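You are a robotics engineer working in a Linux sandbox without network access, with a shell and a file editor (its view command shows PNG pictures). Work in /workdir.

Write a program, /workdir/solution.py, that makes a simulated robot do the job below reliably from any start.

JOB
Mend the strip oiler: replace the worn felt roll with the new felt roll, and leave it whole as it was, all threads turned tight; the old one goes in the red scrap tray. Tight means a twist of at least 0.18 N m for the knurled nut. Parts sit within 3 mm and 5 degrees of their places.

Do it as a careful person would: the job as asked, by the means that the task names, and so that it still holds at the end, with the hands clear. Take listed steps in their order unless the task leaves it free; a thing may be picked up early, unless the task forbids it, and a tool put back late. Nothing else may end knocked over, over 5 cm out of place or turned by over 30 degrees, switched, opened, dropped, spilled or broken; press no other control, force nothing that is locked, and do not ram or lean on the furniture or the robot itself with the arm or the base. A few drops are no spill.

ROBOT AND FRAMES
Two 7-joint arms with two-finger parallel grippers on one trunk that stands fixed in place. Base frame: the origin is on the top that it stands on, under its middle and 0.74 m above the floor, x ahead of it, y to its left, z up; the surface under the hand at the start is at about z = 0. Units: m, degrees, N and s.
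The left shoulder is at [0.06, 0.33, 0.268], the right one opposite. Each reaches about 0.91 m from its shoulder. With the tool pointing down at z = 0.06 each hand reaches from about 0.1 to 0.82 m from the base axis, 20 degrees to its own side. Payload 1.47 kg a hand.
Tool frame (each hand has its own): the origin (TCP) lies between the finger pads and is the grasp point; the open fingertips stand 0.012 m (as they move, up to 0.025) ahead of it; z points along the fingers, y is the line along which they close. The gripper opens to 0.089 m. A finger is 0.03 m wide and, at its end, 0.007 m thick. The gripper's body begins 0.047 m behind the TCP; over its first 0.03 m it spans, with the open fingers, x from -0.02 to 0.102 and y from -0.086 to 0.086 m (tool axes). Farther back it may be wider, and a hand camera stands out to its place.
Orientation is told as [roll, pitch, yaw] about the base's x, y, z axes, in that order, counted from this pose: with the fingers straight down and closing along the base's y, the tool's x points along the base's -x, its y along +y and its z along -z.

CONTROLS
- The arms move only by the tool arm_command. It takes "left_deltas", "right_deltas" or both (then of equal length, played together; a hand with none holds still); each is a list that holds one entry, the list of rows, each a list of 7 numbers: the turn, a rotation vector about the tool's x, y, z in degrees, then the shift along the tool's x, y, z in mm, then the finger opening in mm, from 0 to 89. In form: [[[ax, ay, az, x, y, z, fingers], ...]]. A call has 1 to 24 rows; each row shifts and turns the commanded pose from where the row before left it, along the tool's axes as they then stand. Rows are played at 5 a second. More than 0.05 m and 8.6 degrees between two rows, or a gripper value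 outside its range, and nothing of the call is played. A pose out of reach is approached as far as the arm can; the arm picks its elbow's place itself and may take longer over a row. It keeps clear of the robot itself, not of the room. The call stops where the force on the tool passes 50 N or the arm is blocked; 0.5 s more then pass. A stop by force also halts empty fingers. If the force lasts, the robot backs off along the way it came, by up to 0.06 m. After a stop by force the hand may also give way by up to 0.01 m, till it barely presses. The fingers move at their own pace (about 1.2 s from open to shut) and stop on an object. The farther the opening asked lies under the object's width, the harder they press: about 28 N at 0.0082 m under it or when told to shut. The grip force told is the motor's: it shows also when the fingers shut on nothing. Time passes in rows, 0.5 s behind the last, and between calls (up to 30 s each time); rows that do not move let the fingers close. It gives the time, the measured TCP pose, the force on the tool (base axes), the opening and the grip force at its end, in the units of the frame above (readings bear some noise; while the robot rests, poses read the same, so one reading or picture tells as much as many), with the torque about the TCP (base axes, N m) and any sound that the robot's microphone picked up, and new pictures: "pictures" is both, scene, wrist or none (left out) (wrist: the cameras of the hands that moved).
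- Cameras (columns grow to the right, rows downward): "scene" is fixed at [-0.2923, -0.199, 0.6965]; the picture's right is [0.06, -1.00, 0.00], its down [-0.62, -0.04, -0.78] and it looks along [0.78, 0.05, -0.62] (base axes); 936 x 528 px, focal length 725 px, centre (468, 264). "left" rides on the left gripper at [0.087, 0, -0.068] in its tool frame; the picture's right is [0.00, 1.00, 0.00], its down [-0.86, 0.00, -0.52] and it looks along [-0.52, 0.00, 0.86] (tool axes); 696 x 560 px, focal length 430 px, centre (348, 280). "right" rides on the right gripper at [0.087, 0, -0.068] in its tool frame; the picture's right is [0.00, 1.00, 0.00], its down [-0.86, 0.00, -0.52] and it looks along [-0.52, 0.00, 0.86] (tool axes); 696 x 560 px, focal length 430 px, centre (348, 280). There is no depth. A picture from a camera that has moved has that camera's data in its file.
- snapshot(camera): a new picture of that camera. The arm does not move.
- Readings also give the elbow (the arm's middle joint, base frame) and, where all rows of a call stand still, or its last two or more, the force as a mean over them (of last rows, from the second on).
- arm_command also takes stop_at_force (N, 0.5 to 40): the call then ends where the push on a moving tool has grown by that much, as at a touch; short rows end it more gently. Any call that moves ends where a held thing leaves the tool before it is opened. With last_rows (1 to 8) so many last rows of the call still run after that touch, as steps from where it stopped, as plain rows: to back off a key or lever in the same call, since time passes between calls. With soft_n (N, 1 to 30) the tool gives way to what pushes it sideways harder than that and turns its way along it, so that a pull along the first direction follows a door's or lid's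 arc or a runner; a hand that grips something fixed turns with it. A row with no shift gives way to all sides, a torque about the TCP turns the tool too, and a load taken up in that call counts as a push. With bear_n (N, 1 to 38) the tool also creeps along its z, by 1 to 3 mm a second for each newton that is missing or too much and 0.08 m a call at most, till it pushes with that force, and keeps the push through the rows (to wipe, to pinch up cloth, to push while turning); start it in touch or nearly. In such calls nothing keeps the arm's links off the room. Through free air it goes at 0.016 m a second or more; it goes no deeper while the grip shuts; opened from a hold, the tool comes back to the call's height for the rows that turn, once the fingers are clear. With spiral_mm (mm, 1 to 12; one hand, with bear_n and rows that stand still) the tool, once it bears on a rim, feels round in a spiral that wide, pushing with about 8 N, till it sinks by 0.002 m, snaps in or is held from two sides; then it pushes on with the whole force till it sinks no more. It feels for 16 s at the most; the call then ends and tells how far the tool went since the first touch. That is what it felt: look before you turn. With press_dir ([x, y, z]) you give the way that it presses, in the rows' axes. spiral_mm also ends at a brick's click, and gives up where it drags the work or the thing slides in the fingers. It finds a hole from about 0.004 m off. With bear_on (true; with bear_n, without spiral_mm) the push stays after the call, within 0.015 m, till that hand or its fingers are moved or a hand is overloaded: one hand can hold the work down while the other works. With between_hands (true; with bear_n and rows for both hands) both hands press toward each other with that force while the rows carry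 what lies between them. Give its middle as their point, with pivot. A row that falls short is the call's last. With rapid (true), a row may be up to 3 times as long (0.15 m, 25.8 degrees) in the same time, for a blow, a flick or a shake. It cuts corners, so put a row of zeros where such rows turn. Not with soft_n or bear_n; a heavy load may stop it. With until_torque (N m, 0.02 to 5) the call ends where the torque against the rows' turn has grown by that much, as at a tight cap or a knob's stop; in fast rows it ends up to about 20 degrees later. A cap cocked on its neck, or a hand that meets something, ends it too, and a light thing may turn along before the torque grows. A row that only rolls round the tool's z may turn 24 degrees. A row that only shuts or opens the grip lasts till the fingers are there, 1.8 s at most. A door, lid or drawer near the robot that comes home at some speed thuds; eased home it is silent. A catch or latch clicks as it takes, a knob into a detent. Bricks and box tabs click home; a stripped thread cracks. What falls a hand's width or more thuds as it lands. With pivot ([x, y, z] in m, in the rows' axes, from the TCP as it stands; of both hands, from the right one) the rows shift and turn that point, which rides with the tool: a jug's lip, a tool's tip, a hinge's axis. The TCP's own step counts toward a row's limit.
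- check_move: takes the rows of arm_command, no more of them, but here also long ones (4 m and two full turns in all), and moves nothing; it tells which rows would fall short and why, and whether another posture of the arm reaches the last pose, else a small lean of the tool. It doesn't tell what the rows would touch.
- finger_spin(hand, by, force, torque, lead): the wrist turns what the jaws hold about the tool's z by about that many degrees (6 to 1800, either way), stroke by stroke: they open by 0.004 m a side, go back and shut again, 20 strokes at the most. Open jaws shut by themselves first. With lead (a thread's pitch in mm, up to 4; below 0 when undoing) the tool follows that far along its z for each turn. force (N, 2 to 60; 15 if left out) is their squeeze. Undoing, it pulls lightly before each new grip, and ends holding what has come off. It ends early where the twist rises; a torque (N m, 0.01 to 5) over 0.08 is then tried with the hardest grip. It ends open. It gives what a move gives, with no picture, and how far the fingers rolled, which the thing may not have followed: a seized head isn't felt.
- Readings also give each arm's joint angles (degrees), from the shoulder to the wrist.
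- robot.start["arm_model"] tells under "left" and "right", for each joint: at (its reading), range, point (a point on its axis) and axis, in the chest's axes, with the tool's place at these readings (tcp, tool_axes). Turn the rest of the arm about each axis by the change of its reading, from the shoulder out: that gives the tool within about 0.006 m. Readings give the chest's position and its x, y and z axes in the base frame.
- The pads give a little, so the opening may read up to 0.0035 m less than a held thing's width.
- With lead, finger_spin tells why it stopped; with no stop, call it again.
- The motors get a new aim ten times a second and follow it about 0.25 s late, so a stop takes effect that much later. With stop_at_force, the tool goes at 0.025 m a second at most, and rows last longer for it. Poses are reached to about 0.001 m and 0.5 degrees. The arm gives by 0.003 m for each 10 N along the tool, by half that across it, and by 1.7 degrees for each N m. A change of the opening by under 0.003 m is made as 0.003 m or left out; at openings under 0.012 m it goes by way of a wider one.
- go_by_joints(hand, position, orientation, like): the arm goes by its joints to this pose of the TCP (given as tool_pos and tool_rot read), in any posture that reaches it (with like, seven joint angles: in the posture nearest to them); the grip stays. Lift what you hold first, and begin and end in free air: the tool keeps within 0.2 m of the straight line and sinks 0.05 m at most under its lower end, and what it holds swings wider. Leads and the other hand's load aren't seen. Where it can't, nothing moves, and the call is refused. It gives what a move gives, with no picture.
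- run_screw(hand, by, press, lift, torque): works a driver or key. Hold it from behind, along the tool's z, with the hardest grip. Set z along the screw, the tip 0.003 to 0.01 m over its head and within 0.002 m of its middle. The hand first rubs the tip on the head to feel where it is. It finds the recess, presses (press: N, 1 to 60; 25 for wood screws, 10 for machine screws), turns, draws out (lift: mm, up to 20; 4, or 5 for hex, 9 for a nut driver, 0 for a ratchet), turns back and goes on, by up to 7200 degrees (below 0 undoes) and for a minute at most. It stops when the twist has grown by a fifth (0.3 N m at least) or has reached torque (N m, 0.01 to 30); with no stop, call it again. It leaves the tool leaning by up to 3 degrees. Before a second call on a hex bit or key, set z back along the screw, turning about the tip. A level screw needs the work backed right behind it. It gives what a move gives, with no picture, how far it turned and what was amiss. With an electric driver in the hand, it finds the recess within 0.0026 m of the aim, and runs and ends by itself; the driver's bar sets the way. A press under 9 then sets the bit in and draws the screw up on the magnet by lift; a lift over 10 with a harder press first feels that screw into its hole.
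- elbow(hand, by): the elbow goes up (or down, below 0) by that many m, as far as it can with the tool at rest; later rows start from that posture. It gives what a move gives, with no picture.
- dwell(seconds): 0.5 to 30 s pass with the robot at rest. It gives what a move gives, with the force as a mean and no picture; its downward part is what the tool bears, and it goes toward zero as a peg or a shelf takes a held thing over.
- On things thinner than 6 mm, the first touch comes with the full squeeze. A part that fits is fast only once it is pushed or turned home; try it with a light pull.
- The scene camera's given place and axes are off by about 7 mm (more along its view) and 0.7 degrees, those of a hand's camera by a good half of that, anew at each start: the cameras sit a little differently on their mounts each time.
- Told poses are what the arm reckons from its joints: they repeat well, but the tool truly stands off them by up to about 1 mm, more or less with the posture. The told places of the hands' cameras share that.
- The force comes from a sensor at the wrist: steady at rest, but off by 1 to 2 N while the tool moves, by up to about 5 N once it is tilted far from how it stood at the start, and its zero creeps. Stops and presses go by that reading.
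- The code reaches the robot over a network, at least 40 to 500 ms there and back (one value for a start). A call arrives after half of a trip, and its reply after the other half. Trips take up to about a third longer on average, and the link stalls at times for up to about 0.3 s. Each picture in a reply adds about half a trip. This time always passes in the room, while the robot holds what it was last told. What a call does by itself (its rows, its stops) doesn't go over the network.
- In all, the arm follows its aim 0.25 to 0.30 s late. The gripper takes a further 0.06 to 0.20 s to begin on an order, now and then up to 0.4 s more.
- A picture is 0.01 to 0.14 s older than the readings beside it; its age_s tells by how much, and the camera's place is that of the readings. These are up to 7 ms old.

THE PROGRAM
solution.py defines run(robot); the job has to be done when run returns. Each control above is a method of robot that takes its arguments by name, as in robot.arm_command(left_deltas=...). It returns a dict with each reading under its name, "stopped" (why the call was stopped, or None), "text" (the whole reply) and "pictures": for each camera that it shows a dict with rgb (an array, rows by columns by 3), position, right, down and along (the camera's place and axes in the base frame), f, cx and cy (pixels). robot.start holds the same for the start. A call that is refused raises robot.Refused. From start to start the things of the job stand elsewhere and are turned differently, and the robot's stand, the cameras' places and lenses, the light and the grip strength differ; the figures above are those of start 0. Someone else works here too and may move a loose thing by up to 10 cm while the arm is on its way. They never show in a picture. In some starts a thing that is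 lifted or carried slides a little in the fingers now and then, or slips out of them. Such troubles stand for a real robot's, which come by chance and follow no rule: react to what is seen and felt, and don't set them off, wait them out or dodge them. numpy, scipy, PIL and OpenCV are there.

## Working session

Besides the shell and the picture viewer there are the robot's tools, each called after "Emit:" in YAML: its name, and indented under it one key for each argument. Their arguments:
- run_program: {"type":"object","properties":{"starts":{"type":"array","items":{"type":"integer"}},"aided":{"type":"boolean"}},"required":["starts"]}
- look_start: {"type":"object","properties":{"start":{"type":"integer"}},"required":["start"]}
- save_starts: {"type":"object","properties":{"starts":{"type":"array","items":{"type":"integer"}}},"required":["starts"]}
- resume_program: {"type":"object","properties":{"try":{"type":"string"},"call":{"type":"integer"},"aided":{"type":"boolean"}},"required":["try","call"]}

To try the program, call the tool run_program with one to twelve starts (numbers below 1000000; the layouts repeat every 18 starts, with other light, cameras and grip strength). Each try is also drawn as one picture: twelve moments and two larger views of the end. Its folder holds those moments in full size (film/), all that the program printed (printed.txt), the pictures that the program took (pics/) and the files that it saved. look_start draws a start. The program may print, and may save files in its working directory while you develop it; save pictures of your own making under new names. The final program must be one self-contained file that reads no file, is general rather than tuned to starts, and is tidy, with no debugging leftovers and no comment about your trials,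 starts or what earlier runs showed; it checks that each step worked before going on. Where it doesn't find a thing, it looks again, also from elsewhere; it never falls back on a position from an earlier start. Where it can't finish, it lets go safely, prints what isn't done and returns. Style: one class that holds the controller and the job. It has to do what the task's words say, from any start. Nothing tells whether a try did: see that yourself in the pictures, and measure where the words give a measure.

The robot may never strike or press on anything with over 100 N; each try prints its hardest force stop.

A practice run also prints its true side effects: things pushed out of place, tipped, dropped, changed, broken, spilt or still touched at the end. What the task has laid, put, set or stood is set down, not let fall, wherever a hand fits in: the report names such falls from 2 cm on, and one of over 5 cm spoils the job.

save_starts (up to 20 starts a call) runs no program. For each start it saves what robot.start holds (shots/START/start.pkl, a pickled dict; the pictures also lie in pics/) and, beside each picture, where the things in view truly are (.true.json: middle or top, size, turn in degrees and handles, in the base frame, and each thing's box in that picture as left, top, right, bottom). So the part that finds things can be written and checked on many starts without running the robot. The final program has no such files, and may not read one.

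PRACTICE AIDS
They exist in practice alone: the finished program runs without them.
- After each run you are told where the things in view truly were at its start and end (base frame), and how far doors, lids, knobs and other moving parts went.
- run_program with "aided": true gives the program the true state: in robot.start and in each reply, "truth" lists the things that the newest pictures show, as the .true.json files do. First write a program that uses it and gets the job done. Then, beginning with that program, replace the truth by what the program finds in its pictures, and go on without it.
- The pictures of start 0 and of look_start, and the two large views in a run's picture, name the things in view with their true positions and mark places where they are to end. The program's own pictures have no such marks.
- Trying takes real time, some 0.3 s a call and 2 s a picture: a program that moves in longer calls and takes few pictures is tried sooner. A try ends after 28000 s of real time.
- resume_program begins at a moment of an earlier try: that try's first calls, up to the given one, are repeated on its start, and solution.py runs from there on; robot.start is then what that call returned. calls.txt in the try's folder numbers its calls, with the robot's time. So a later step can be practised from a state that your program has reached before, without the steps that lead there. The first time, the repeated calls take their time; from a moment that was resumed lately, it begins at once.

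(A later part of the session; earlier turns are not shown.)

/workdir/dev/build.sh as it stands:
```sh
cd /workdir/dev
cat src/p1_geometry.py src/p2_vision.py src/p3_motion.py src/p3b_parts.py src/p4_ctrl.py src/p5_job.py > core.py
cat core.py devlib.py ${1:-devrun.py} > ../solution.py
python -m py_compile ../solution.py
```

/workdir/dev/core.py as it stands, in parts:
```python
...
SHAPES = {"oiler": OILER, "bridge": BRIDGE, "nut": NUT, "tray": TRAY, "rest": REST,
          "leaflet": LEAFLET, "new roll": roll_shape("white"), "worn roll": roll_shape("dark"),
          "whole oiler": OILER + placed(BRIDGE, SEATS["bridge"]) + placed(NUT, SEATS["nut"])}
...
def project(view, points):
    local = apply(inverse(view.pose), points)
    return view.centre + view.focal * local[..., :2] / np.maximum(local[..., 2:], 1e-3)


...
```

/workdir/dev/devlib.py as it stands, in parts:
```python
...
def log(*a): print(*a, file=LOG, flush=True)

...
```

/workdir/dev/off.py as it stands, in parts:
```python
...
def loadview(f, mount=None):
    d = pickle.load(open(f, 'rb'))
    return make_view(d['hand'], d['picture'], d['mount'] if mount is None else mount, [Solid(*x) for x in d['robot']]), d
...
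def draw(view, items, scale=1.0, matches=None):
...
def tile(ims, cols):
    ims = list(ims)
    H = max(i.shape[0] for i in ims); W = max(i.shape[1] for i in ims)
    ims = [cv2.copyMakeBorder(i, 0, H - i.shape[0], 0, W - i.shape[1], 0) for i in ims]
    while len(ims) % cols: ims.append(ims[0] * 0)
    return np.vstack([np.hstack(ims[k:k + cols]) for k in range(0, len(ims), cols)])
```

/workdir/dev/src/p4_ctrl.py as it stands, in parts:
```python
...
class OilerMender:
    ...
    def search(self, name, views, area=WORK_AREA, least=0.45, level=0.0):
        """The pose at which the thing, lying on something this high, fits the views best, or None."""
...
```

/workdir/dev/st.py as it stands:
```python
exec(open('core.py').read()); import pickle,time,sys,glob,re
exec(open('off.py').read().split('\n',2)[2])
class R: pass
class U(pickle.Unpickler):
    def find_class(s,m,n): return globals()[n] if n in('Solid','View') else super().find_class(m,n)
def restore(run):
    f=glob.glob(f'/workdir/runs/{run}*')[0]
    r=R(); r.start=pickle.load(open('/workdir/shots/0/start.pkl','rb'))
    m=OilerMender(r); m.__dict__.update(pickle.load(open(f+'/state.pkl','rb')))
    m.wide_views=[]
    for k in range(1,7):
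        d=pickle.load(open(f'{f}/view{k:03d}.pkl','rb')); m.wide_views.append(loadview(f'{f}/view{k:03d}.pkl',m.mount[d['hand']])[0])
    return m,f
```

```bash
cd /workdir/runs; grep -n -E "stopped in|blocked" 023_start26/log.txt | grep -v "stop_at_force': 4" | cut -c1-330; echo; grep -n -E "blocked" 023_start21/log.txt | cut -c1-330; echo; grep -n -E "^>> (move|take|put|survey)|^!!|TRUTH|LOCATED" 023_start26/log.txt | cut -c1-110 | head -70
```

```text
89:   .59 t400.7 arm_co r n5  [0.4424, -0.1705, 0.192] [1.2, 0.0, -7.8] F [-0.1, 0.2, 0.6] M [-0.03, 0.0, 0.01] w 0.0 22.7 q [16, -8, 6, 132, 2, 55, -152] stopped in row 1 (right hand): the held thing left the tool; the commanded pose is now the measured one {'stopped in row 1 (right hand)': 'the held thing left the tool; the co
185:   .105 t583.5 arm_co r n24  [0.3659, -0.3238, 0.1745] [-0.2, 0.0, -160.0] F [-0.1, 0.3, 0.6] M [-0.05, -0.04, -0.01] w 0.0 15.5 q [-11, -30, 12, 153, 7, 56, -25] stopped in row 18 (right hand): the held thing left the tool; the commanded pose is now the measured one {'heard': 'thud', 'stopped in row 18 (right hand)': 'the h
411:   .211 t748.1 arm_co r n3 {'bear_n': 5, 'press_dir': [-0.08889429686644151, -3.469446951953614e-18, 0.9960410654107696], 'spiral_mm': 4} [0.4074, -0.1385, 0.0869] [0.7, 10.1, -39.6] F [1.1, -0.4, 1.1] M [-0.09, -0.05, 0.01] w 0.036 26.7 q [142, -5, -118, 140, 8, 42, -121] stopped in row 3 (right hand): it sank and bears aga
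957:   .510 t2000.0 arm_co r n20 {'bear_n': 5, 'press_dir': [-0.033155178388526274, 0.001744368812186337, 0.9994486936924135], 'soft_n': 2} [0.4455, -0.1732, 0.1521] [-0.4, 2.1, -39.7] F [-0.2, 0.0, 1.5] M [-0.02, -0.07, 0.0] w 0.0 22.5 q [125, 13, -106, 133, 17, 53, -132] stopped in row 11 (right hand): the held thing left the 

1071:   .484 t973.6 arm_co r n24  [0.3382, -0.1606, 0.1659] [2.0, 55.1, -39.0] F [0.4, 1.1, -0.8] M [-0.16, 0.13, 0.1] w 0.0256 28.0 q [-74, 88, 94, 131, -31, 84, -85] stopped in row 24 (right hand): the arm was blocked (forearm on something outside); the commanded pose is now the measured one {'the right wrist leant on somethin
1072:!! the right hand fell short (stopped in row 24 (right hand): the arm was blocked (forearm on something outside); the commanded pose is now the measured one)

2:>> survey
59:>> move nut bench 0
65:>> take nut
71:      TRUTH knurled nut [0.444, -0.169, 0.111] 170.0 0
73:      TRUTH knurled nut [0.444, -0.169, 0.114] 169.0 0
77:      TRUTH knurled nut [0.443, -0.169, 0.121] -115.0 2
88:>> put bench
90:!! the nut slipped out of the fingers
92:>> move nut bench 1
116:   LOCATED nut err [ 0.  0. -0.] tilt 0 0
125:>> take nut
132:      TRUTH knurled nut [0.444, -0.169, 0.121] 18.0 1
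144:>> put bench
163:>> move bridge bench 0
170:>> take bridge
182:>> put bench
183:      TRUTH knurled nut [0.351, -0.221, 0.008] -31.0 0
184:      TRUTH red scrap tray [0.5, -0.306, 0.015] -57.0 0
186:!! the bridge slipped out of the fingers
188:>> move bridge bench 1
221:   LOCATED bridge err [-0.  -0.4 -0.4] tilt 99 98
232:>> take bridge
246:>> put bench
261:      TRUTH oiler bridge [0.35, -0.415, 0.024] 139.0 0
299:   LOCATED bridge err [ 0.3 -0.1 -0. ] tilt 0 0
301:>> move worn roll tray 0
307:>> take worn roll
314:>> put tray
336:>> move new roll seat 0
365:   LOCATED new roll err [-1.2 -0.7  0. ] tilt 10 11
375:>> take new roll
391:>> put seat
421:>> move bridge seat 0
453:   LOCATED bridge err [ 0.2 -0.2 -0. ] tilt 0 0
461:>> take bridge
476:>> put seat
499:>> move nut seat 0
537:   LOCATED nut err [-0.4  0.5  0. ] tilt 0 0
546:>> take nut
563:>> put seat
579:      TRUTH knurled nut [0.444, -0.169, 0.111] -21.0 0
581:      TRUTH knurled nut [0.444, -0.169, 0.108] 149.0 0
614:   LOCATED nut err [-0.8  2.3  3.8] tilt 24 0
617:>> move nut seat 1
636:   LOCATED nut err [-0.4  2.2  3.8] tilt 24 0
646:>> take nut
658:!! the nut does not come off
660:>> move nut seat 2
681:   LOCATED nut err [-0.5  2.   2.8] tilt 24 0
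691:>> take nut
705:!! the nut does not come off
707:>> move nut seat 3
728:   LOCATED nut err [-0.2  1.6  2.8] tilt 24 0
739:>> take nut
752:!! the nut does not come off
754:>> move nut seat 4
775:   LOCATED nut err [-0.4  1.5  1.8] tilt 24 0
785:>> take nut
799:!! the nut does not come off
801:>> move nut seat 5
823:   LOCATED nut err [-0.1  1.2  2.1] tilt 16 0
832:>> take nut
844:!! the nut does not come off
846:>> move nut seat 6
868:   LOCATED nut err [-0.1  0.4  0.6] tilt 9 0
877:>> take nut
888:!! the nut does not come off
890:>> move nut seat 7
912:   LOCATED nut err [ 0.  -0.2  0.1] tilt 2 0
921:>> take nut
```

```bash
cd /workdir/runs; cat 023_start26/printed.txt | head -20; ls 023_start26 | grep -v view | head -20; python3 - <<'E'
import re
for l in open('/workdir/runs/023_start26/log.txt'):
    m=re.search(r' F \[([^]]*)\]',l)
    if m:
        f=[float(x) for x in m.group(1).split(',')]
        if max(map(abs,f))>8 or ('finger' in l[:25] and 'stop' in l) or 'force on' in l and 'stop_at' not in l: print(l[:300].rstrip())
E
sed -n 646,658p 023_start26/log.txt | cut -c1-330;  sed -n 921,975p 023_start26/log.txt | cut -c1-250
```

```text
Trouble: the nut slipped out of the fingers.
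Trouble: the bridge slipped out of the fingers.
Trouble: the nut does not come off.
Trouble: the nut does not come off.
Trouble: the nut does not come off.
Trouble: the nut does not come off.
Trouble: the nut does not come off.
Trouble: the nut does not come off.
Trouble: the nut slipped out of the fingers.
Not done: screw the nut on tight.
calls.txt
film
film.png
log.txt
pics
printed.txt
solution.py
state.pkl
   .409 t1285.3 finger r n {'by': -1800, 'lead': -1.25, 'force': 30, 'torque': 0.8} [0.435, -0.1812, 0.1431] [15.2, -3.9, -35.4] F [-0.2, 0.1, 1.1] M [-0.07, -0.01, 0.0] w 0.0 22.7 q [163, 17, -142, 150, 31, 31, -148] the force on the tool passed its limit at 80 N (the readings are from after the st
   .410 t1287.4 finger r n {'by': -1800, 'lead': -1.25, 'force': 30, 'torque': 0.8} [0.4352, -0.1812, 0.1434] [15.3, -3.9, -35.6] F [-0.4, 0.2, 1.2] M [-0.09, -0.03, 0.0] w 0.0 22.5 q [163, 17, -142, 150, 31, 31, -148] the jaws are shut, and hold nothing {'stops so far': '1, the hardest at 80 N', 'f
   .411 t1289.5 finger r n {'by': -1800, 'lead': -1.25, 'force': 30, 'torque': 0.8} [0.4352, -0.1812, 0.1434] [15.3, -3.9, -35.6] F [-0.3, 0.1, 1.2] M [-0.07, -0.02, 0.0] w 0.0 22.3 q [163, 17, -142, 150, 31, 31, -148] the jaws are shut, and hold nothing {'stops so far': '1, the hardest at 80 N', 'f
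   .412 t1291.7 finger r n {'by': -1800, 'lead': -1.25, 'force': 30, 'torque': 0.8} [0.4352, -0.1812, 0.1434] [15.3, -4.0, -35.6] F [-0.4, 0.2, 1.0] M [-0.08, -0.04, 0.0] w 0.0 22.4 q [163, 17, -142, 150, 31, 31, -148] the jaws are shut, and hold nothing {'stops so far': '1, the hardest at 80 N', 'f
   .413 t1293.8 finger r n {'by': -1800, 'lead': -1.25, 'force': 30, 'torque': 0.8} [0.4352, -0.1812, 0.1434] [15.3, -4.0, -35.6] F [-0.4, 0.3, 1.1] M [-0.09, -0.04, -0.01] w 0.0 22.6 q [163, 17, -142, 150, 31, 31, -148] the jaws are shut, and hold nothing {'stops so far': '1, the hardest at 80 N',
   .414 t1295.9 finger r n {'by': -1800, 'lead': -1.25, 'force': 30, 'torque': 0.8} [0.4352, -0.1812, 0.1434] [15.3, -3.9, -35.6] F [-0.4, 0.1, 1.0] M [-0.06, -0.04, 0.0] w 0.0 22.4 q [163, 17, -142, 150, 31, 31, -148] the jaws are shut, and hold nothing {'stops so far': '1, the hardest at 80 N', 'f
   .415 t1298.0 finger r n {'by': -1800, 'lead': -1.25, 'force': 30, 'torque': 0.8} [0.4352, -0.1812, 0.1434] [15.3, -3.9, -35.6] F [-0.5, 0.1, 1.1] M [-0.07, -0.05, 0.0] w 0.0 23.1 q [163, 17, -142, 150, 31, 31, -148] the jaws are shut, and hold nothing {'stops so far': '1, the hardest at 80 N', 'f
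   .416 t1300.2 finger r n {'by': -1800, 'lead': -1.25, 'force': 30, 'torque': 0.8} [0.4352, -0.1812, 0.1434] [15.3, -3.9, -35.6] F [-0.5, 0.2, 1.1] M [-0.08, -0.04, -0.01] w 0.0 22.6 q [163, 17, -142, 150, 31, 31, -148] the jaws are shut, and hold nothing {'stops so far': '1, the hardest at 80 N',
   .438 t1349.5 finger r n {'by': -1800, 'lead': -1.25, 'force': 30, 'torque': 0.8} [0.4333, -0.1796, 0.1436] [15.7, -4.5, -44.0] F [-0.4, 0.5, 1.3] M [-0.12, -0.03, -0.01] w 0.0 20.5 q [147, 25, -124, 151, 43, 34, -147] the force on the tool passed its limit at 77 N (the readings are from after the
   .439 t1351.6 finger r n {'by': -1800, 'lead': -1.25, 'force': 30, 'torque': 0.8} [0.4334, -0.1792, 0.1439] [15.7, -4.5, -44.2] F [-0.3, 0.4, 1.1] M [-0.1, -0.01, -0.01] w 0.0 19.7 q [147, 25, -124, 151, 43, 34, -147] the jaws are shut, and hold nothing {'stops so far': '2, the hardest at 80 N', '
   .440 t1353.8 finger r n {'by': -1800, 'lead': -1.25, 'force': 30, 'torque': 0.8} [0.4334, -0.1792, 0.1439] [15.7, -4.5, -44.2] F [-0.5, 0.3, 1.2] M [-0.09, -0.03, -0.01] w 0.0 19.8 q [147, 25, -124, 151, 43, 34, -147] the jaws are shut, and hold nothing {'stops so far': '2, the hardest at 80 N',
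   .441 t1355.9 finger r n {'by': -1800, 'lead': -1.25, 'force': 30, 'torque': 0.8} [0.4334, -0.1792, 0.1439] [15.7, -4.5, -44.2] F [-0.5, 0.3, 1.0] M [-0.09, -0.04, -0.01] w 0.0 20.2 q [147, 25, -124, 151, 43, 34, -147] the jaws are shut, and hold nothing {'stops so far': '2, the hardest at 80 N',
   .442 t1358.0 finger r n {'by': -1800, 'lead': -1.25, 'force': 30, 'torque': 0.8} [0.4334, -0.1792, 0.1439] [15.8, -4.5, -44.2] F [-0.4, 0.4, 1.2] M [-0.11, -0.02, -0.01] w 0.0 20.5 q [147, 25, -124, 151, 43, 34, -147] the jaws are shut, and hold nothing {'stops so far': '2, the hardest at 80 N',
   .443 t1360.1 finger r n {'by': -1800, 'lead': -1.25, 'force': 30, 'torque': 0.8} [0.4334, -0.1792, 0.1439] [15.7, -4.5, -44.2] F [-0.6, 0.4, 1.2] M [-0.11, -0.05, -0.01] w 0.0 20.3 q [147, 25, -124, 151, 43, 34, -147] the jaws are shut, and hold nothing {'stops so far': '2, the hardest at 80 N',
   .444 t1362.3 finger r n {'by': -1800, 'lead': -1.25, 'force': 30, 'torque': 0.8} [0.4334, -0.1792, 0.1439] [15.7, -4.5, -44.2] F [-0.5, 0.5, 1.1] M [-0.12, -0.04, -0.02] w 0.0 20.2 q [147, 25, -124, 151, 43, 34, -147] the jaws are shut, and hold nothing {'stops so far': '2, the hardest at 80 N',
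   .445 t1364.4 finger r n {'by': -1800, 'lead': -1.25, 'force': 30, 'torque': 0.8} [0.4334, -0.1793, 0.1439] [15.7, -4.5, -44.2] F [-0.3, 0.3, 1.0] M [-0.08, -0.01, 0.0] w 0.0 19.9 q [147, 25, -124, 151, 43, 34, -147] the jaws are shut, and hold nothing {'stops so far': '2, the hardest at 80 N', 'f
   .466 t1453.5 finger r n {'by': -1800, 'lead': -1.25, 'force': 30, 'torque': 0.8} [0.4357, -0.1748, 0.1468] [8.8, -2.0, -56.0] F [-0.2, 0.4, 1.0] M [-0.09, -0.05, 0.0] w 0.0 22.6 q [135, 27, -113, 144, 36, 44, -129] the force on the tool passed its limit at 72 N (the readings are from after the st
   .467 t1455.7 finger r n {'by': -1800, 'lead': -1.25, 'force': 30, 'torque': 0.8} [0.4362, -0.1747, 0.1471] [8.8, -2.0, -56.2] F [-0.5, 0.4, 0.8] M [-0.08, -0.09, 0.0] w 0.0 22.7 q [135, 27, -113, 144, 37, 44, -129] the jaws are shut, and hold nothing {'stops so far': '3, the hardest at 80 N', 'fi
   .468 t1457.8 finger r n {'by': -1800, 'lead': -1.25, 'force': 30, 'torque': 0.8} [0.4362, -0.1747, 0.1471] [8.8, -2.0, -56.2] F [-0.6, 0.3, 0.9] M [-0.07, -0.1, 0.0] w 0.0 23.1 q [135, 27, -113, 144, 37, 44, -129] the jaws are shut, and hold nothing {'stops so far': '3, the hardest at 80 N', 'fin
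   .469 t1459.9 finger r n {'by': -1800, 'lead': -1.25, 'force': 30, 'torque': 0.8} [0.4362, -0.1747, 0.1471] [8.8, -2.0, -56.2] F [-0.7, 0.4, 0.9] M [-0.09, -0.12, -0.01] w 0.0 22.4 q [135, 27, -113, 144, 37, 44, -129] the jaws are shut, and hold nothing {'stops so far': '3, the hardest at 80 N', '
   .470 t1462.0 finger r n {'by': -1800, 'lead': -1.25, 'force': 30, 'torque': 0.8} [0.4362, -0.1747, 0.1471] [8.8, -2.0, -56.2] F [-0.6, 0.4, 0.9] M [-0.1, -0.09, -0.01] w 0.0 23.1 q [135, 27, -113, 144, 37, 44, -129] the jaws are shut, and hold nothing {'stops so far': '3, the hardest at 80 N', 'f
   .471 t1464.2 finger r n {'by': -1800, 'lead': -1.25, 'force': 30, 'torque': 0.8} [0.4362, -0.1747, 0.1471] [8.8, -2.0, -56.2] F [-0.6, 0.1, 1.1] M [-0.05, -0.09, 0.0] w 0.0 22.5 q [135, 27, -113, 144, 37, 44, -129] the jaws are shut, and hold nothing {'stops so far': '3, the hardest at 80 N', 'fi
   .472 t1466.3 finger r n {'by': -1800, 'lead': -1.25, 'force': 30, 'torque': 0.8} [0.4362, -0.1747, 0.1471] [8.8, -2.0, -56.2] F [-0.5, 0.2, 1.0] M [-0.06, -0.08, 0.0] w 0.0 22.8 q [135, 27, -113, 144, 37, 44, -129] the jaws are shut, and hold nothing {'stops so far': '3, the hardest at 80 N', 'fi
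   .473 t1468.4 finger r n {'by': -1800, 'lead': -1.25, 'force': 30, 'torque': 0.8} [0.4362, -0.1747, 0.1471] [8.8, -2.0, -56.2] F [-0.5, 0.2, 1.0] M [-0.07, -0.08, 0.0] w 0.0 22.2 q [135, 27, -113, 144, 37, 44, -129] the jaws are shut, and hold nothing {'stops so far': '3, the hardest at 80 N', 'fi
   .494 t1561.6 finger r n {'by': -1800, 'lead': -1.25, 'force': 30, 'torque': 0.8} [0.4431, -0.1693, 0.1378] [1.0, -2.2, -3.4] F [-0.5, 0.2, 1.1] M [-0.04, -0.09, -0.01] w 0.0389 0.0 q [135, 11, -113, 138, 15, 45, -165]  {'stops so far': '3, the hardest at 80 N', 'fingers rolled': -770.0, 'strokes'
   .495 t1630.7 finger r n {'by': -1800, 'lead': -1.25, 'force': 30, 'torque': 0.8} [0.4431, -0.1691, 0.1404] [2.0, 0.9, -99.6] F [-0.6, -0.1, 1.4] M [0.0, -0.11, 0.0] w 0.0392 0.2 q [121, 25, -101, 137, 32, 51, -82]  {'stops so far': '3, the hardest at 80 N', 'fingers rolled': -443.0, 'strokes': 7}
   .496 t1714.5 finger r n {'by': -1800, 'lead': -1.25, 'force': 30, 'torque': 0.8} [0.443, -0.1691, 0.142] [1.6, 1.5, -122.9] F [-0.7, -0.2, 1.2] M [0.0, -0.11, 0.0] w 0.0396 0.1 q [119, 31, -100, 136, 38, 54, -63]  {'stops so far': '3, the hardest at 80 N', 'fingers rolled': -517.0, 'strokes': 10}
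   .497 t1799.6 finger r n {'by': -1800, 'lead': -1.25, 'force': 30, 'torque': 0.8} [0.4432, -0.169, 0.1443] [1.4, 1.7, -125.1] F [-0.7, 0.2, 1.3] M [-0.06, -0.12, -0.01] w 0.0389 0.0 q [119, 31, -100, 136, 38, 55, -61]  {'stops so far': '3, the hardest at 80 N', 'fingers rolled': -537.0, 'strokes':
   .498 t1831.4 finger r n {'by': -1800, 'lead': -1.25, 'force': 30, 'torque': 0.8} [0.4436, -0.1693, 0.1452] [1.6, -1.8, -31.2] F [-0.6, 0.2, 1.2] M [-0.05, -0.1, -0.01] w 0.0389 0.1 q [131, 16, -109, 137, 20, 47, -141] it turns too hard, or the strokes slip, at about 0.36 N m {'stops so far': '3,
   .499 t1907.3 finger r n {'by': -1800, 'lead': -1.25, 'force': 30, 'torque': 0.8} [0.4425, -0.1693, 0.1459] [1.5, 1.7, -123.9] F [-0.5, 0.0, 1.6] M [-0.03, -0.09, 0.0] w 0.0396 0.1 q [119, 32, -101, 136, 40, 56, -63]  {'stops so far': '3, the hardest at 80 N', 'fingers rolled': -447.0, 'strokes':
   .500 t1977.3 finger r n {'by': -1800, 'lead': -1.25, 'force': 30, 'torque': 0.8} [0.4422, -0.169, 0.1463] [1.8, 1.3, -126.3] F [-0.5, 0.0, 1.4] M [-0.02, -0.1, -0.01] w 0.0389 0.0 q [119, 33, -101, 135, 39, 56, -60]  {'stops so far': '3, the hardest at 80 N', 'fingers rolled': -357.0, 'strokes':
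   .501 t1986.0 finger r n {'by': -1800, 'lead': -1.25, 'force': 30, 'torque': 0.8} [0.4425, -0.1687, 0.1519] [0.2, -2.2, -6.4] F [-0.3, -0.2, 0.9] M [0.02, -0.06, -0.01] w 0.0256 27.7 q [137, 14, -115, 137, 16, 48, -162] it has come off its thread and is still held {'stops so far': '3, the hardest
>> take nut
   .320 t1057.9 arm_co r n1  [0.4298, -0.1797, 0.178] [-12.1, 10.5, 174.4] F [-0.6, -0.2, 0.7] M [-0.01, -0.07, 0.01] w 0.0383 0.1 q [151, 28, -132, 147, 41, 44, -6]  
   .321 t1061.5 arm_co r n15 {'stop_at_force': 4.0} [0.4386, -0.1718, 0.135] [-12.1, 10.4, 174.4] F [-0.3, -0.4, 1.1] M [-0.02, 0.0, 0.01] w 0.0383 0.0 q [148, 18, -126, 149, 40, 33, -4]  
>> unscrew
   .322 t1082.1 finger r n {'by': -1800, 'lead': -1.25, 'force': 30, 'torque': 0.8} [0.4329, -0.176, 0.1431] [11.3, 10.8, -87.8] F [-0.2, -0.2, 0.7] M [-0.01, 0.0, 0.02] w 0.0 22.6 q [149, 21, -128, 149, 41, 36, -101] the grip shut on nothing {'fingers rolled': -110.0, 'strokes': 2}
   .323 t1084.2 finger r n {'by': -1800, 'lead': -1.25, 'force': 30, 'torque': 0.8} [0.4329, -0.176, 0.1431] [11.3, 10.8, -87.8] F [-0.2, 0.0, 0.9] M [-0.04, 0.0, 0.02] w 0.0 23.6 q [149, 21, -128, 149, 41, 36, -101] the jaws are shut, and hold nothing {'fingers rolled': 0.0, 'strokes': 0}
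   .324 t1086.3 finger r n {'by': -1800, 'lead': -1.25, 'force': 30, 'torque': 0.8} [0.4329, -0.176, 0.1431] [11.3, 10.8, -87.8] F [-0.2, 0.0, 0.8] M [-0.04, 0.0, 0.02] w 0.0 23.1 q [149, 21, -128, 149, 41, 36, -101] the jaws are shut, and hold nothing {'fingers rolled': 0.0, 'strokes': 0}
   .325 t1088.5 finger r n {'by': -1800, 'lead': -1.25, 'force': 30, 'torque': 0.8} [0.4329, -0.176, 0.1431] [11.3, 10.8, -87.8] F [-0.2, 0.0, 0.9] M [-0.05, 0.01, 0.02] w 0.0 23.2 q [149, 21, -128, 149, 41, 36, -101] the jaws are shut, and hold nothing {'fingers rolled': 0.0, 'strokes': 0}
   .326 t1090.6 finger r n {'by': -1800, 'lead': -1.25, 'force': 30, 'torque': 0.8} [0.4329, -0.176, 0.1431] [11.3, 10.8, -87.8] F [-0.4, 0.0, 1.1] M [-0.06, -0.01, 0.01] w 0.0 22.6 q [149, 21, -128, 149, 41, 36, -101] the jaws are shut, and hold nothing {'fingers rolled': 0.0, 'strokes': 0}
   .327 t1092.7 finger r n {'by': -1800, 'lead': -1.25, 'force': 30, 'torque': 0.8} [0.4329, -0.176, 0.1431] [11.3, 10.8, -87.8] F [-0.3, -0.1, 0.9] M [-0.03, -0.01, 0.02] w 0.0 23.3 q [149, 21, -128, 149, 41, 36, -101] the jaws are shut, and hold nothing {'fingers rolled': 0.0, 'strokes': 0}
   .328 t1094.8 finger r n {'by': -1800, 'lead': -1.25, 'force': 30, 'torque': 0.8} [0.4329, -0.176, 0.1431] [11.3, 10.8, -87.8] F [-0.1, -0.1, 1.2] M [-0.04, 0.02, 0.02] w 0.0 23.3 q [149, 21, -128, 149, 41, 36, -101] the jaws are shut, and hold nothing {'fingers rolled': 0.0, 'strokes': 0}
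   .329 t1097.0 finger r n {'by': -1800, 'lead': -1.25, 'force': 30, 'torque': 0.8} [0.4329, -0.176, 0.1431] [11.3, 10.8, -87.8] F [-0.2, -0.2, 0.9] M [-0.01, 0.01, 0.03] w 0.0 22.5 q [149, 21, -128, 149, 41, 36, -101] the jaws are shut, and hold nothing {'fingers rolled': 0.0, 'strokes': 0}
!! the nut does not come off
>> take nut
   .493 t1498.2 arm_co r n15 {'stop_at_force': 4.0} [0.4433, -0.1692, 0.1338] [1.9, -1.3, -53.5] F [-0.4, 0.1, 1.1] M [-0.03, -0.07, 0.0] w 0.0383 0.1 q [145, 7, -122, 138, 8, 43, -109]  {'stops so far': '3, the hardest at 80 N'}
>> unscrew
      TRUTH knurled nut [0.444, -0.169, 0.116] -124.0 0
   .494 t1561.6 finger r n {'by': -1800, 'lead': -1.25, 'force': 30, 'torque': 0.8} [0.4431, -0.1693, 0.1378] [1.0, -2.2, -3.4] F [-0.5, 0.2, 1.1] M [-0.04, -0.09, -0.01] w 0.0389 0.0 q [135, 11, -113, 138, 15, 45, -165]  {'stops so far': '3, the har
   .495 t1630.7 finger r n {'by': -1800, 'lead': -1.25, 'force': 30, 'torque': 0.8} [0.4431, -0.1691, 0.1404] [2.0, 0.9, -99.6] F [-0.6, -0.1, 1.4] M [0.0, -0.11, 0.0] w 0.0392 0.2 q [121, 25, -101, 137, 32, 51, -82]  {'stops so far': '3, the hardest
   .496 t1714.5 finger r n {'by': -1800, 'lead': -1.25, 'force': 30, 'torque': 0.8} [0.443, -0.1691, 0.142] [1.6, 1.5, -122.9] F [-0.7, -0.2, 1.2] M [0.0, -0.11, 0.0] w 0.0396 0.1 q [119, 31, -100, 136, 38, 54, -63]  {'stops so far': '3, the hardest 
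   .497 t1799.6 finger r n {'by': -1800, 'lead': -1.25, 'force': 30, 'torque': 0.8} [0.4432, -0.169, 0.1443] [1.4, 1.7, -125.1] F [-0.7, 0.2, 1.3] M [-0.06, -0.12, -0.01] w 0.0389 0.0 q [119, 31, -100, 136, 38, 55, -61]  {'stops so far': '3, the hard
   .498 t1831.4 finger r n {'by': -1800, 'lead': -1.25, 'force': 30, 'torque': 0.8} [0.4436, -0.1693, 0.1452] [1.6, -1.8, -31.2] F [-0.6, 0.2, 1.2] M [-0.05, -0.1, -0.01] w 0.0389 0.1 q [131, 16, -109, 137, 20, 47, -141] it turns too hard, or the str
   .499 t1907.3 finger r n {'by': -1800, 'lead': -1.25, 'force': 30, 'torque': 0.8} [0.4425, -0.1693, 0.1459] [1.5, 1.7, -123.9] F [-0.5, 0.0, 1.6] M [-0.03, -0.09, 0.0] w 0.0396 0.1 q [119, 32, -101, 136, 40, 56, -63]  {'stops so far': '3, the harde
   .500 t1977.3 finger r n {'by': -1800, 'lead': -1.25, 'force': 30, 'torque': 0.8} [0.4422, -0.169, 0.1463] [1.8, 1.3, -126.3] F [-0.5, 0.0, 1.4] M [-0.02, -0.1, -0.01] w 0.0389 0.0 q [119, 33, -101, 135, 39, 56, -60]  {'stops so far': '3, the harde
      TRUTH knurled nut [0.444, -0.169, 0.121] 116.0 4
   .501 t1986.0 finger r n {'by': -1800, 'lead': -1.25, 'force': 30, 'torque': 0.8} [0.4425, -0.1687, 0.1519] [0.2, -2.2, -6.4] F [-0.3, -0.2, 0.9] M [0.02, -0.06, -0.01] w 0.0256 27.7 q [137, 14, -115, 137, 16, 48, -162] it has come off its thread a
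   .502 t1986.8 arm_co r n1  [0.4425, -0.1688, 0.1518] [0.2, -2.2, -6.4] F [-0.2, 0.0, 0.8] M [-0.02, -0.05, -0.01] w 0.0256 27.7 q [137, 14, -115, 137, 16, 48, -162]  {'stops so far': '3, the hardest at 80 N'}
   .503 t1989.2 arm_co r n8 {'stop_at_force': 15} [0.4423, -0.1694, 0.1968] [0.2, -2.2, -6.4] F [-0.3, 0.1, 0.6] M [-0.03, -0.07, -0.01] w 0.0256 27.3 q [140, 20, -121, 133, 19, 57, -166]  {'stops so far': '3, the hardest at 80 N'}
>> see_in_hand
   .504 view 77
      HELD nut true-model in tool [-0.6 -0.5 10.2] tilt 4 model tilt 2.3
      fit nut v1 sup 0.13 n61 at [ 441.2 -169.7  178.5] yaw -6.4 moved [-1.8 -0.3  2.3] [ 0.  -1.6  0. ]
      fit nut v1 sup 0.81 n53 at [ 442.1 -169.4  166.6] yaw -6.4 moved [-0.9 -0.  -3.5] [-0.2 -1.6  0. ]
      fit nut v1 sup 0.81 n53 at [ 442.2 -169.4  166.5] yaw -6.4 moved [-0.8 -0.   2.4] [-0.2 -1.8  0. ]
      fit nut v1 sup 0.83 n53 at [ 442.3 -169.4  166.4] yaw -6.4 moved [-0.7 -0.   8.3] [-0.2 -2.1  0. ]
   SLID nut [ 1.3 -0.1  9.5] 1.6
>> put seat
   .506 t1991.4 arm_co r n5  [0.4458, -0.1704, 0.1967] [-0.2, 1.9, -40.0] F [-0.5, 0.3, 0.9] M [-0.06, -0.11, -0.01] w 0.0256 27.7 q [131, 19, -113, 129, 21, 62, -135]  {'stops so far': '3, the hardest at 80 N'}
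   .507 t1992.2 arm_co r n1  [0.4463, -0.1704, 0.191] [-0.1, 1.9, -39.9] F [-0.2, -0.1, 1.0] M [-0.02, -0.06, -0.01] w 0.0256 27.3 q [130, 18, -113, 130, 21, 61, -135]  {'stops so far': '3, the hardest at 80 N'}
>> see_in_hand
   .508 view 78
      HELD nut true-model in tool [-1.1 -0.3  0.9] tilt 2 model tilt 0.2
      fit nut v1 sup 0.88 n51 at [ 444.5 -169.8  160.1] yaw -39.9 moved [ 0.1 -0.8 -0.8] [-1.2 -1.6  0. ]
      fit nut v1 sup 0.88 n51 at [ 444.7 -170.   159.8] yaw -39.9 moved [ 0.3 -1.   4.9] [-1.7 -2.2 -0. ]
      fit nut v1 sup 0.88 n51 at [ 444.8 -170.1  159.7] yaw -39.9 moved [ 0.4 -1.  10.8] [-1.7 -2.2  0. ]
      fit nut v1 sup 0.86 n51 at [ 444.9 -170.1  159.6] yaw -39.9 moved [ 0.5 -1.1 16.6] [-2.  -2.6  0. ]
>> lower seat
   .509 t1997.2 arm_co r n24 {'stop_at_force': 4.0} [0.4462, -0.1708, 0.1512] [-0.1, 1.9, -39.9] F [-0.5, -0.2, 1.0] M [-0.01, -0.1, 0.0] w 0.0256 28.1 q [125, 12, -105, 133, 17, 52, -131] stopped in row 21 (right hand): the force on the tool changed
>> press_down 20
   .510 t2000.0 arm_co r n20 {'bear_n': 5, 'press_dir': [-0.033155178388526274, 0.001744368812186337, 0.9994486936924135], 'soft_n': 2} [0.4455, -0.1732, 0.1521] [-0.4, 2.1, -39.7] F [-0.2, 0.0, 1.5] M [-0.02, -0.07, 0.0] w 0.0 22.5 q [125, 13, -106,
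!! the nut slipped out of the fingers
>> clear_away 0
   .511 t2001.4 arm_co r n1  [0.4455, -0.1731, 0.1521] [-0.4, 2.1, -39.7] F [-0.2, 0.1, 1.5] M [-0.04, -0.06, 0.0] w 0.038 0.0 q [126, 13, -106, 133, 17, 53, -132]  {'stops so far': '3, the hardest at 80 N'}
   .512 t2003.0 arm_co r n5  [0.4461, -0.1741, 0.197] [-0.4, 2.1, -39.7] F [-0.3, -0.2, 1.4] M [0.01, -0.09, -0.01] w 0.038 0.1 q [130, 19, -114, 129, 21, 62, -136]  {'stops so far': '3, the hardest at 80 N'}
   .513 t2005.3 arm_co r n8  [0.4459, -0.1742, 0.4102] [-0.3, 2.1, -39.8] F [-0.2, 0.0, 1.2] M [-0.04, -0.06, 0.01] w 0.038 0.1 q [131, 19, -124, 96, 17, 97, -133]  {'stops so far': '3, the hardest at 80 N'}
   .514 t2008.3 arm_co r n12  [0.3854, -0.4824, 0.4095] [0.0, 0.2, -86.9] F [-0.6, -0.2, 1.4] M [-0.03, -0.09, -0.01] w 0.038 0.0 q [115, 25, -151, 107, 12, 95, -130]  {'stops so far': '3, the hardest at 80 N'}
```

```bash
cd /workdir/runs; grep -n -E "^>> (move|take|put|survey|calib)|^!!|TRUTH|LOCATED|SLID|HELD|HEIGHT|PLAN" 023_start21/log.txt | cut -c1-130 | sed -n '30,90p'
```

```text
217:   PLAN left [(0.11, 0.65), (0.11, 0.45)] 3.6 s
221:>> take new roll
232:      HELD new roll true-model in tool [0.7 0.8 0.2] tilt 174 model tilt 16.2
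237:>> put seat
243:      HELD new roll true-model in tool [ 0.4  1.4 -0.2] tilt 174 model tilt 0.1
250:   HEIGHT new roll seat True 0.4
257:>> move bridge seat 0
288:   LOCATED bridge err [-0.2  0.1 -0. ] tilt 0 0
292:   PLAN right [(np.float64(1.3), np.float64(0.0)), (np.float64(1.3), np.float64(0.0))] 0.1 s
296:>> take bridge
306:      HELD bridge true-model in tool [-0.2  0.3 45.5] tilt 0 model tilt 0.1
311:>> put seat
316:      HELD bridge true-model in tool [-300.8    1.   132.5] tilt 0 model tilt 0.2
321:   SLID bridge [0.  0.9 2.8] 4.3
325:   HEIGHT bridge seat True -0.1
332:>> move nut seat 0
368:   LOCATED nut err [-0.   0.4 -1.7] tilt 1 0
372:   PLAN right [(np.float64(1.18), np.float64(0.12)), (np.float64(1.1), np.float64(0.2))] 1.0 s
376:>> take nut
389:      HELD nut true-model in tool [ 0.7  0.2 43. ] tilt 0 model tilt 1.0
394:   SLID nut [-4.4  0.7  8.2] 13.7
395:>> put seat
398:!! the nut slipped out of the fingers
400:>> move nut seat 1
420:>> survey
463:>> calibrate
509:   LOCATED nut err [-139.1   28.6    0. ] tilt 180 0
513:   PLAN left [(np.float64(0.15), np.float64(0.48)), (np.float64(0.15), np.float64(0.48))] 3.2 s
515:   PLAN right [(np.float64(0.15), np.float64(0.48)), (np.float64(0.15), np.float64(0.48))] 2.7 s
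520:>> take nut
532:      HELD nut true-model in tool [-102.1   98.5   45.3] tilt 0 model tilt 180.0
537:>> put bench
543:      HELD nut true-model in tool [ 34.3 245.7 239.1] tilt 0 model tilt 110.2
552:   HEIGHT nut bench True 0.2
592:   LOCATED nut err [264.8 225.6   4.7] tilt 90 0
595:>> move nut seat 2
627:   LOCATED nut err [264.8 225.4   4.7] tilt 90 0
631:   PLAN left [(0.53, 0.44), (0.48, 0.48)] 2.4 s
635:>> take nut
647:      HELD nut true-model in tool [216.5 264.5  82.8] tilt 0 model tilt 90.3
652:>> put bench
658:      HELD nut true-model in tool [ 37.4 243.  237.5] tilt 0 model tilt 20.0
666:   HEIGHT nut bench True -0.3
706:   LOCATED nut err [261.5 221.7   0. ] tilt 0 0
709:>> move nut seat 3
741:   LOCATED nut err [261.6 221.6   0. ] tilt 0 0
745:   PLAN left [(np.float64(1.3), np.float64(0.0)), (np.float64(1.22), np.float64(0.08))] 0.5 s
749:>> take nut
759:!! the nut slipped out of the fingers
762:>> move nut seat 4
796:   LOCATED nut err [265.2 221.2   0. ] tilt 0 0
800:   PLAN left [(np.float64(1.3), np.float64(0.0)), (np.float64(1.22), np.float64(0.08))] 0.5 s
804:>> take nut
815:      HELD nut true-model in tool [-213.5  271.4   43.7] tilt 0 model tilt 0.1
820:>> put seat
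825:      HELD nut true-model in tool [-124.    92.2  151.4] tilt 0 model tilt 0.0
830:   SLID nut [-5.7 -0.4 10.3] 14.0
835:   HEIGHT nut seat True -3.9
924:>> survey
1004:   LOCATED nut err [-37.7   8.6   0. ] tilt 180 0
1007:>> move nut seat 5
```

```bash
cd /workdir/runs; sed -n '376,399p;804,845p' 023_start21/log.txt | cut -c1-240
```

```text
>> take nut
>> is_there nut 0.003
   .187 view 37
      fit nut v1 sup 0.59 n56 at [ 328.1 -161.8    6.3] yaw 174.7 moved [ 0.1 -0.2  0. ] [ 0.   0.  -4.4]
   .188 t495.0 arm_co r n1  [0.3294, -0.1605, 0.0765] [0.0, -0.9, 179.0] F [-0.4, -0.2, 0.2] M [0.01, -0.05, 0.0] w 0.038 0.0 q [-115, 14, 145, 158, -14, 36, 43]  
   .189 t495.8 arm_co r n1  [0.3294, -0.1607, 0.0754] [0.1, -0.9, 179.0] F [-0.5, -0.2, 0.2] M [0.02, -0.07, -0.01] w 0.038 0.1 q [-115, 14, 144, 158, -14, 35, 43]  
   .190 t496.6 arm_co r n1  [0.329, -0.1622, 0.0752] [0.0, -0.9, 179.0] F [-0.3, -0.2, 0.1] M [0.03, -0.03, -0.01] w 0.038 0.1 q [-115, 14, 144, 158, -14, 35, 43]  
   .191 t500.4 arm_co r n16 {'stop_at_force': 4.0} [0.3286, -0.1621, 0.0305] [0.1, -0.9, 179.0] F [-0.4, -0.3, 0.2] M [0.05, -0.04, 0.0] w 0.038 0.0 q [-109, 4, 140, 160, -5, 24, 36]  
   .192 t501.2 arm_co r n1  [0.3285, -0.1621, 0.0304] [0.1, -0.9, 179.0] F [-0.3, -0.3, 0.2] M [0.05, -0.03, 0.0] w 0.038 0.0 q [-109, 4, 140, 160, -5, 24, 36]  
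   .193 t502.6 arm_co r n1  [0.3286, -0.162, 0.0304] [0.1, -0.9, 179.5] F [-0.3, -0.4, 0.4] M [0.05, -0.04, -0.01] w 0.0256 28.4 q [-109, 4, 140, 160, -5, 24, 36]  
   .194 t505.0 arm_co r n8 {'stop_at_force': 15} [0.3286, -0.1623, 0.0751] [0.0, -0.9, 179.5] F [-0.5, -0.1, -0.4] M [0.01, -0.07, 0.01] w 0.0256 28.0 q [-115, 14, 145, 158, -14, 35, 42]  
>> see_in_hand
   .195 view 38
      HELD nut true-model in tool [ 0.7  0.2 43. ] tilt 0 model tilt 1.0
      fit nut v1 sup 0.56 n55 at [ 323.5 -162.5   42.9] yaw 179.7 moved [-4.5 -0.7 -8.1] [  0.1 -13.7   0.2]
      fit nut v1 sup 0.53 n57 at [ 323.4 -162.5   42.8] yaw 179.7 moved [-4.6 -0.7 -2.2] [  0.  -13.7   0.2]
      fit nut v1 sup 0.48 n58 at [ 322.5 -162.7   41.8] yaw 179.6 moved [-5.5 -0.9  2.8] [  0.  -13.    0.1]
      fit nut v1 sup 0.11 n57 at [ 323.8 -162.2   38.5] yaw 179.5 moved [-4.2 -0.4  5.5] [ 0.2  1.1 -0. ]
   SLID nut [-4.4  0.7  8.2] 13.7
>> put seat
   .197 t507.1 arm_co r n4  [0.3283, -0.1622, 0.1912] [0.1, -0.9, 179.5] F [-0.4, -0.2, -0.4] M [0.03, -0.05, -0.01] w 0.0256 27.8 q [-118, 31, 152, 149, -16, 61, 46]  
   .198 t508.8 arm_co r n6  [0.4397, -0.0961, 0.1907] [0.1, -11.0, 177.0] F [-0.8, -0.2, 0.1] M [0.01, -0.07, -0.03] w 0.0 22.3 q [-108, -7, 136, 116, 11, 69, 25] stopped in row 5 (right hand): the held thing left the tool; the commanded po
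!! the nut slipped out of the fingers
   .199 t510.4 arm_co r n1  [0.4399, -0.0961, 0.1909] [0.2, -11.0, 177.0] F [-0.5, 0.0, -0.1] M [-0.01, -0.05, -0.02] w 0.038 0.0 q [-108, -7, 136, 116, 11, 69, 25]  
>> take nut
>> is_there nut 0.003
   .376 view 79
      fit nut v1 sup 0.79 n52 at [593.3  59.1   8. ] yaw -11.9 moved [ 0.  -0.1  0. ] [ 0.  0. -0.]
   .377 t774.2 arm_co l n1  [0.5936, 0.0598, 0.0741] [0.1, -0.1, 168.1] F [-0.3, 0.6, -0.6] M [-0.09, -0.05, -0.02] w 0.0376 0.0 q [20, 35, 9, 95, -6, 51, 19]  
   .378 t775.0 arm_co l n1  [0.5936, 0.0597, 0.0741] [0.1, -0.2, 168.1] F [-0.2, 0.6, -0.5] M [-0.09, -0.04, -0.01] w 0.0376 0.0 q [20, 35, 9, 95, -6, 51, 19]  
   .379 t778.8 arm_co l n16 {'stop_at_force': 4.0} [0.5929, 0.0594, 0.0289] [-0.3, 0.1, 168.1] F [-0.3, 0.6, -0.3] M [-0.09, -0.04, -0.02] w 0.0376 0.0 q [20, 39, 8, 96, -7, 45, 20]  
   .380 t780.0 arm_co l n1  [0.5929, 0.0594, 0.0288] [-0.3, 0.1, 168.1] F [-0.3, 0.6, -0.1] M [-0.08, -0.02, -0.02] w 0.0256 27.9 q [20, 39, 8, 96, -7, 45, 20]  
   .381 t782.4 arm_co l n8 {'stop_at_force': 15} [0.5924, 0.0596, 0.0738] [-0.2, 0.1, 168.1] F [-0.1, 0.7, -1.1] M [-0.1, -0.01, -0.01] w 0.0256 28.0 q [20, 35, 8, 96, -6, 50, 19]  
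>> see_in_hand
   .382 view 80
      HELD nut true-model in tool [-213.5  271.4   43.7] tilt 0 model tilt 0.1
      fit nut v1 sup 0.82 n55 at [593.2  59.3  53.4] yaw 168.0 moved [ 0.5 -0.1  0.4] [ 0.7  1.1 -0.1]
      fit nut v1 sup 0.84 n55 at [593.2  59.3  53.4] yaw 168.1 moved [ 0.5 -0.   6.4] [ 0.7  1.2 -0.1]
      fit nut v1 sup 0.52 n52 at [586.2  61.4  41.5] yaw 168.1 moved [-6.5  2.   0.5] [ -2.6 -12.4  -0. ]
      fit nut v1 sup 0.52 n48 at [585.9  61.5  41.1] yaw 168.1 moved [-6.8  2.1  6.1] [ -2.5 -12.1   0. ]
>> put seat
   .384 t784.3 arm_co l n4  [0.5921, 0.0595, 0.1812] [-0.3, 0.0, 168.0] F [-0.3, 0.7, -1.7] M [-0.09, -0.02, 0.0] w 0.0256 28.1 q [20, 27, 9, 89, -5, 65, 18]  
   .385 t786.3 arm_co l n7  [0.4576, -0.0795, 0.1809] [-0.3, 0.1, 175.9] F [-0.2, 0.8, -0.7] M [-0.1, -0.02, -0.01] w 0.0256 27.4 q [35, 22, 13, 96, -6, 62, 46]  
>> see_in_hand
   .386 view 81
      HELD nut true-model in tool [-124.    92.2  151.4] tilt 0 model tilt 0.0
      fit nut v1 sup 0.60 n47 at [452.3 -78.8 149.8] yaw 175.8 moved [ -5.7   0.9 -10.3] [ -1. -14.  -0.]
      fit nut v1 sup 0.59 n46 at [451.7 -78.7 149. ] yaw 175.9 moved [-6.3  1.  -5.1] [ -0.9 -13.4  -0. ]
      fit nut v1 sup 0.54 n48 at [451.2 -78.7 148.4] yaw 175.8 moved [-6.8  1.   0.3] [ -1.  -12.9  -0.1]
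      fit nut none
   SLID nut [-5.7 -0.4 10.3] 14.0
>> lower seat
   .387 t787.6 arm_co l n2  [0.4703, -0.0819, 0.19] [-0.4, -13.9, 176.2] F [-0.1, 1.6, -1.3] M [-0.23, 0.06, 0.08] w 0.0256 27.8 q [32, 34, 14, 76, 1, 82, 40]  
   .388 t788.4 arm_co l n1  [0.4707, -0.0807, 0.1896] [-0.4, -13.9, 176.2] F [0.0, 1.5, -1.7] M [-0.21, 0.06, 0.06] w 0.0256 28.1 q [32, 34, 14, 76, 1, 82, 40]  
   .389 t794.1 arm_co l n24 {'stop_at_force': 4.0} [0.4708, -0.0807, 0.1407] [-0.4, -13.9, 176.2] F [-0.2, 1.5, -0.4] M [-0.18, 0.08, 0.07] w 0.0256 28.1 q [32, 36, 14, 81, 0, 75, 40] stopped in row 24 (left hand): the force on the tool cha
   HEIGHT nut seat True -3.9
   .390 t795.3 arm_co l n1  [0.4708, -0.0806, 0.1406] [-0.4, -13.9, 176.2] F [-0.1, 1.4, -0.9] M [-0.18, 0.06, 0.07] w 0.0376 0.1 q [32, 36, 14, 81, 0, 75, 40]  
>> screw_on
   .391 t796.4 arm_co l n2  [0.4572, -0.0798, 0.1373] [0.2, 0.1, 176.1] F [-0.1, 0.4, -0.2] M [-0.07, 0.01, -0.01] w 0.0376 0.1 q [35, 25, 12, 100, -6, 56, 46]  
   .392 t797.2 arm_co l n1  [0.4576, -0.0794, 0.1357] [0.1, 0.0, 176.1] F [0.2, 0.7, -0.6] M [-0.1, 0.04, -0.01] w 0.0376 0.0 q [35, 25, 12, 100, -6, 56, 46]  
   .393 t798.0 arm_co l n1  [0.4578, -0.0793, 0.137] [0.1, 0.1, 176.1] F [0.0, 0.8, -0.5] M [-0.11, 0.01, -0.02] w 0.0376 0.0 q [35, 25, 12, 100, -6, 56, 46]  
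   .394 t820.7 finger l n {'by': 1800, 'lead': 1.25, 'force': 30, 'torque': 0.288} [0.4576, -0.0802, 0.1344] [0.2, -0.3, 126.2] F [-0.2, 0.9, -0.3] M [-0.06, -0.05, -0.01] w 0.0076 27.8 q [29, 26, 20, 100, -10, 56, -1] the grip shut on noth
>> twist_borne
   .395 t821.5 arm_co l n1  [0.4576, -0.0802, 0.1344] [0.2, -0.3, 126.2] F [0.1, 1.3, -0.4] M [-0.15, 0.02, 0.06] w 0.0076 27.9 q [29, 26, 20, 100, -10, 56, -1]  
   .396 t822.3 arm_co l n1  [0.4576, -0.0802, 0.1344] [0.2, -0.3, 125.1] F [-0.2, 0.8, -0.3] M [-0.15, 0.04, 0.22] w 0.0076 28.1 q [29, 26, 20, 100, -10, 56, -2]  
   .397 t823.1 arm_co l n1  [0.4576, -0.0802, 0.1344] [0.2, -0.2, 124.0] F [-0.3, 0.5, -0.3] M [-0.15, 0.02, 0.23] w 0.0076 27.9 q [28, 26, 20, 100, -10, 56, -3]  
```

```bash
cd /workdir/dev; cat > v1.py <<'E'
exec(open('st.py').read())
import sys
run=sys.argv[1]; ims=[]
for k in map(int,sys.argv[2:]):
    v,d=loadview(f'/workdir/runs/{run}/view{k:03d}.pkl')
    name=d['held'] or 'nut'
    pose=d['tool']@d['in_tool'] if d['held'] else d['where'][name]
    c=project(v,pose[:3,3]).astype(int); R=90
    def crop(im,s):
        im=cv2.copyMakeBorder(im,R*s,R*s,R*s,R*s,0); return im[c[1]*s:(c[1]+2*R)*s,c[0]*s:(c[0]+2*R)*s]
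    ims.append(crop(draw(v,[(name,pose,(0,0,255))],2),2))
    p=SHAPES[name][0].paint
    ims.append(crop(cv2.resize(cv2.cvtColor((v.paints[p]*255).astype(np.uint8),cv2.COLOR_GRAY2BGR),None,fx=2,fy=2),2))
n=len(ims)//2
cv2.imwrite('/workdir/view/v1.png',tile(ims[0::2]+ims[1::2],n))
E
sh build.sh; python v1.py 023_start21 37 38 80 81
```

```text
(no output)
```

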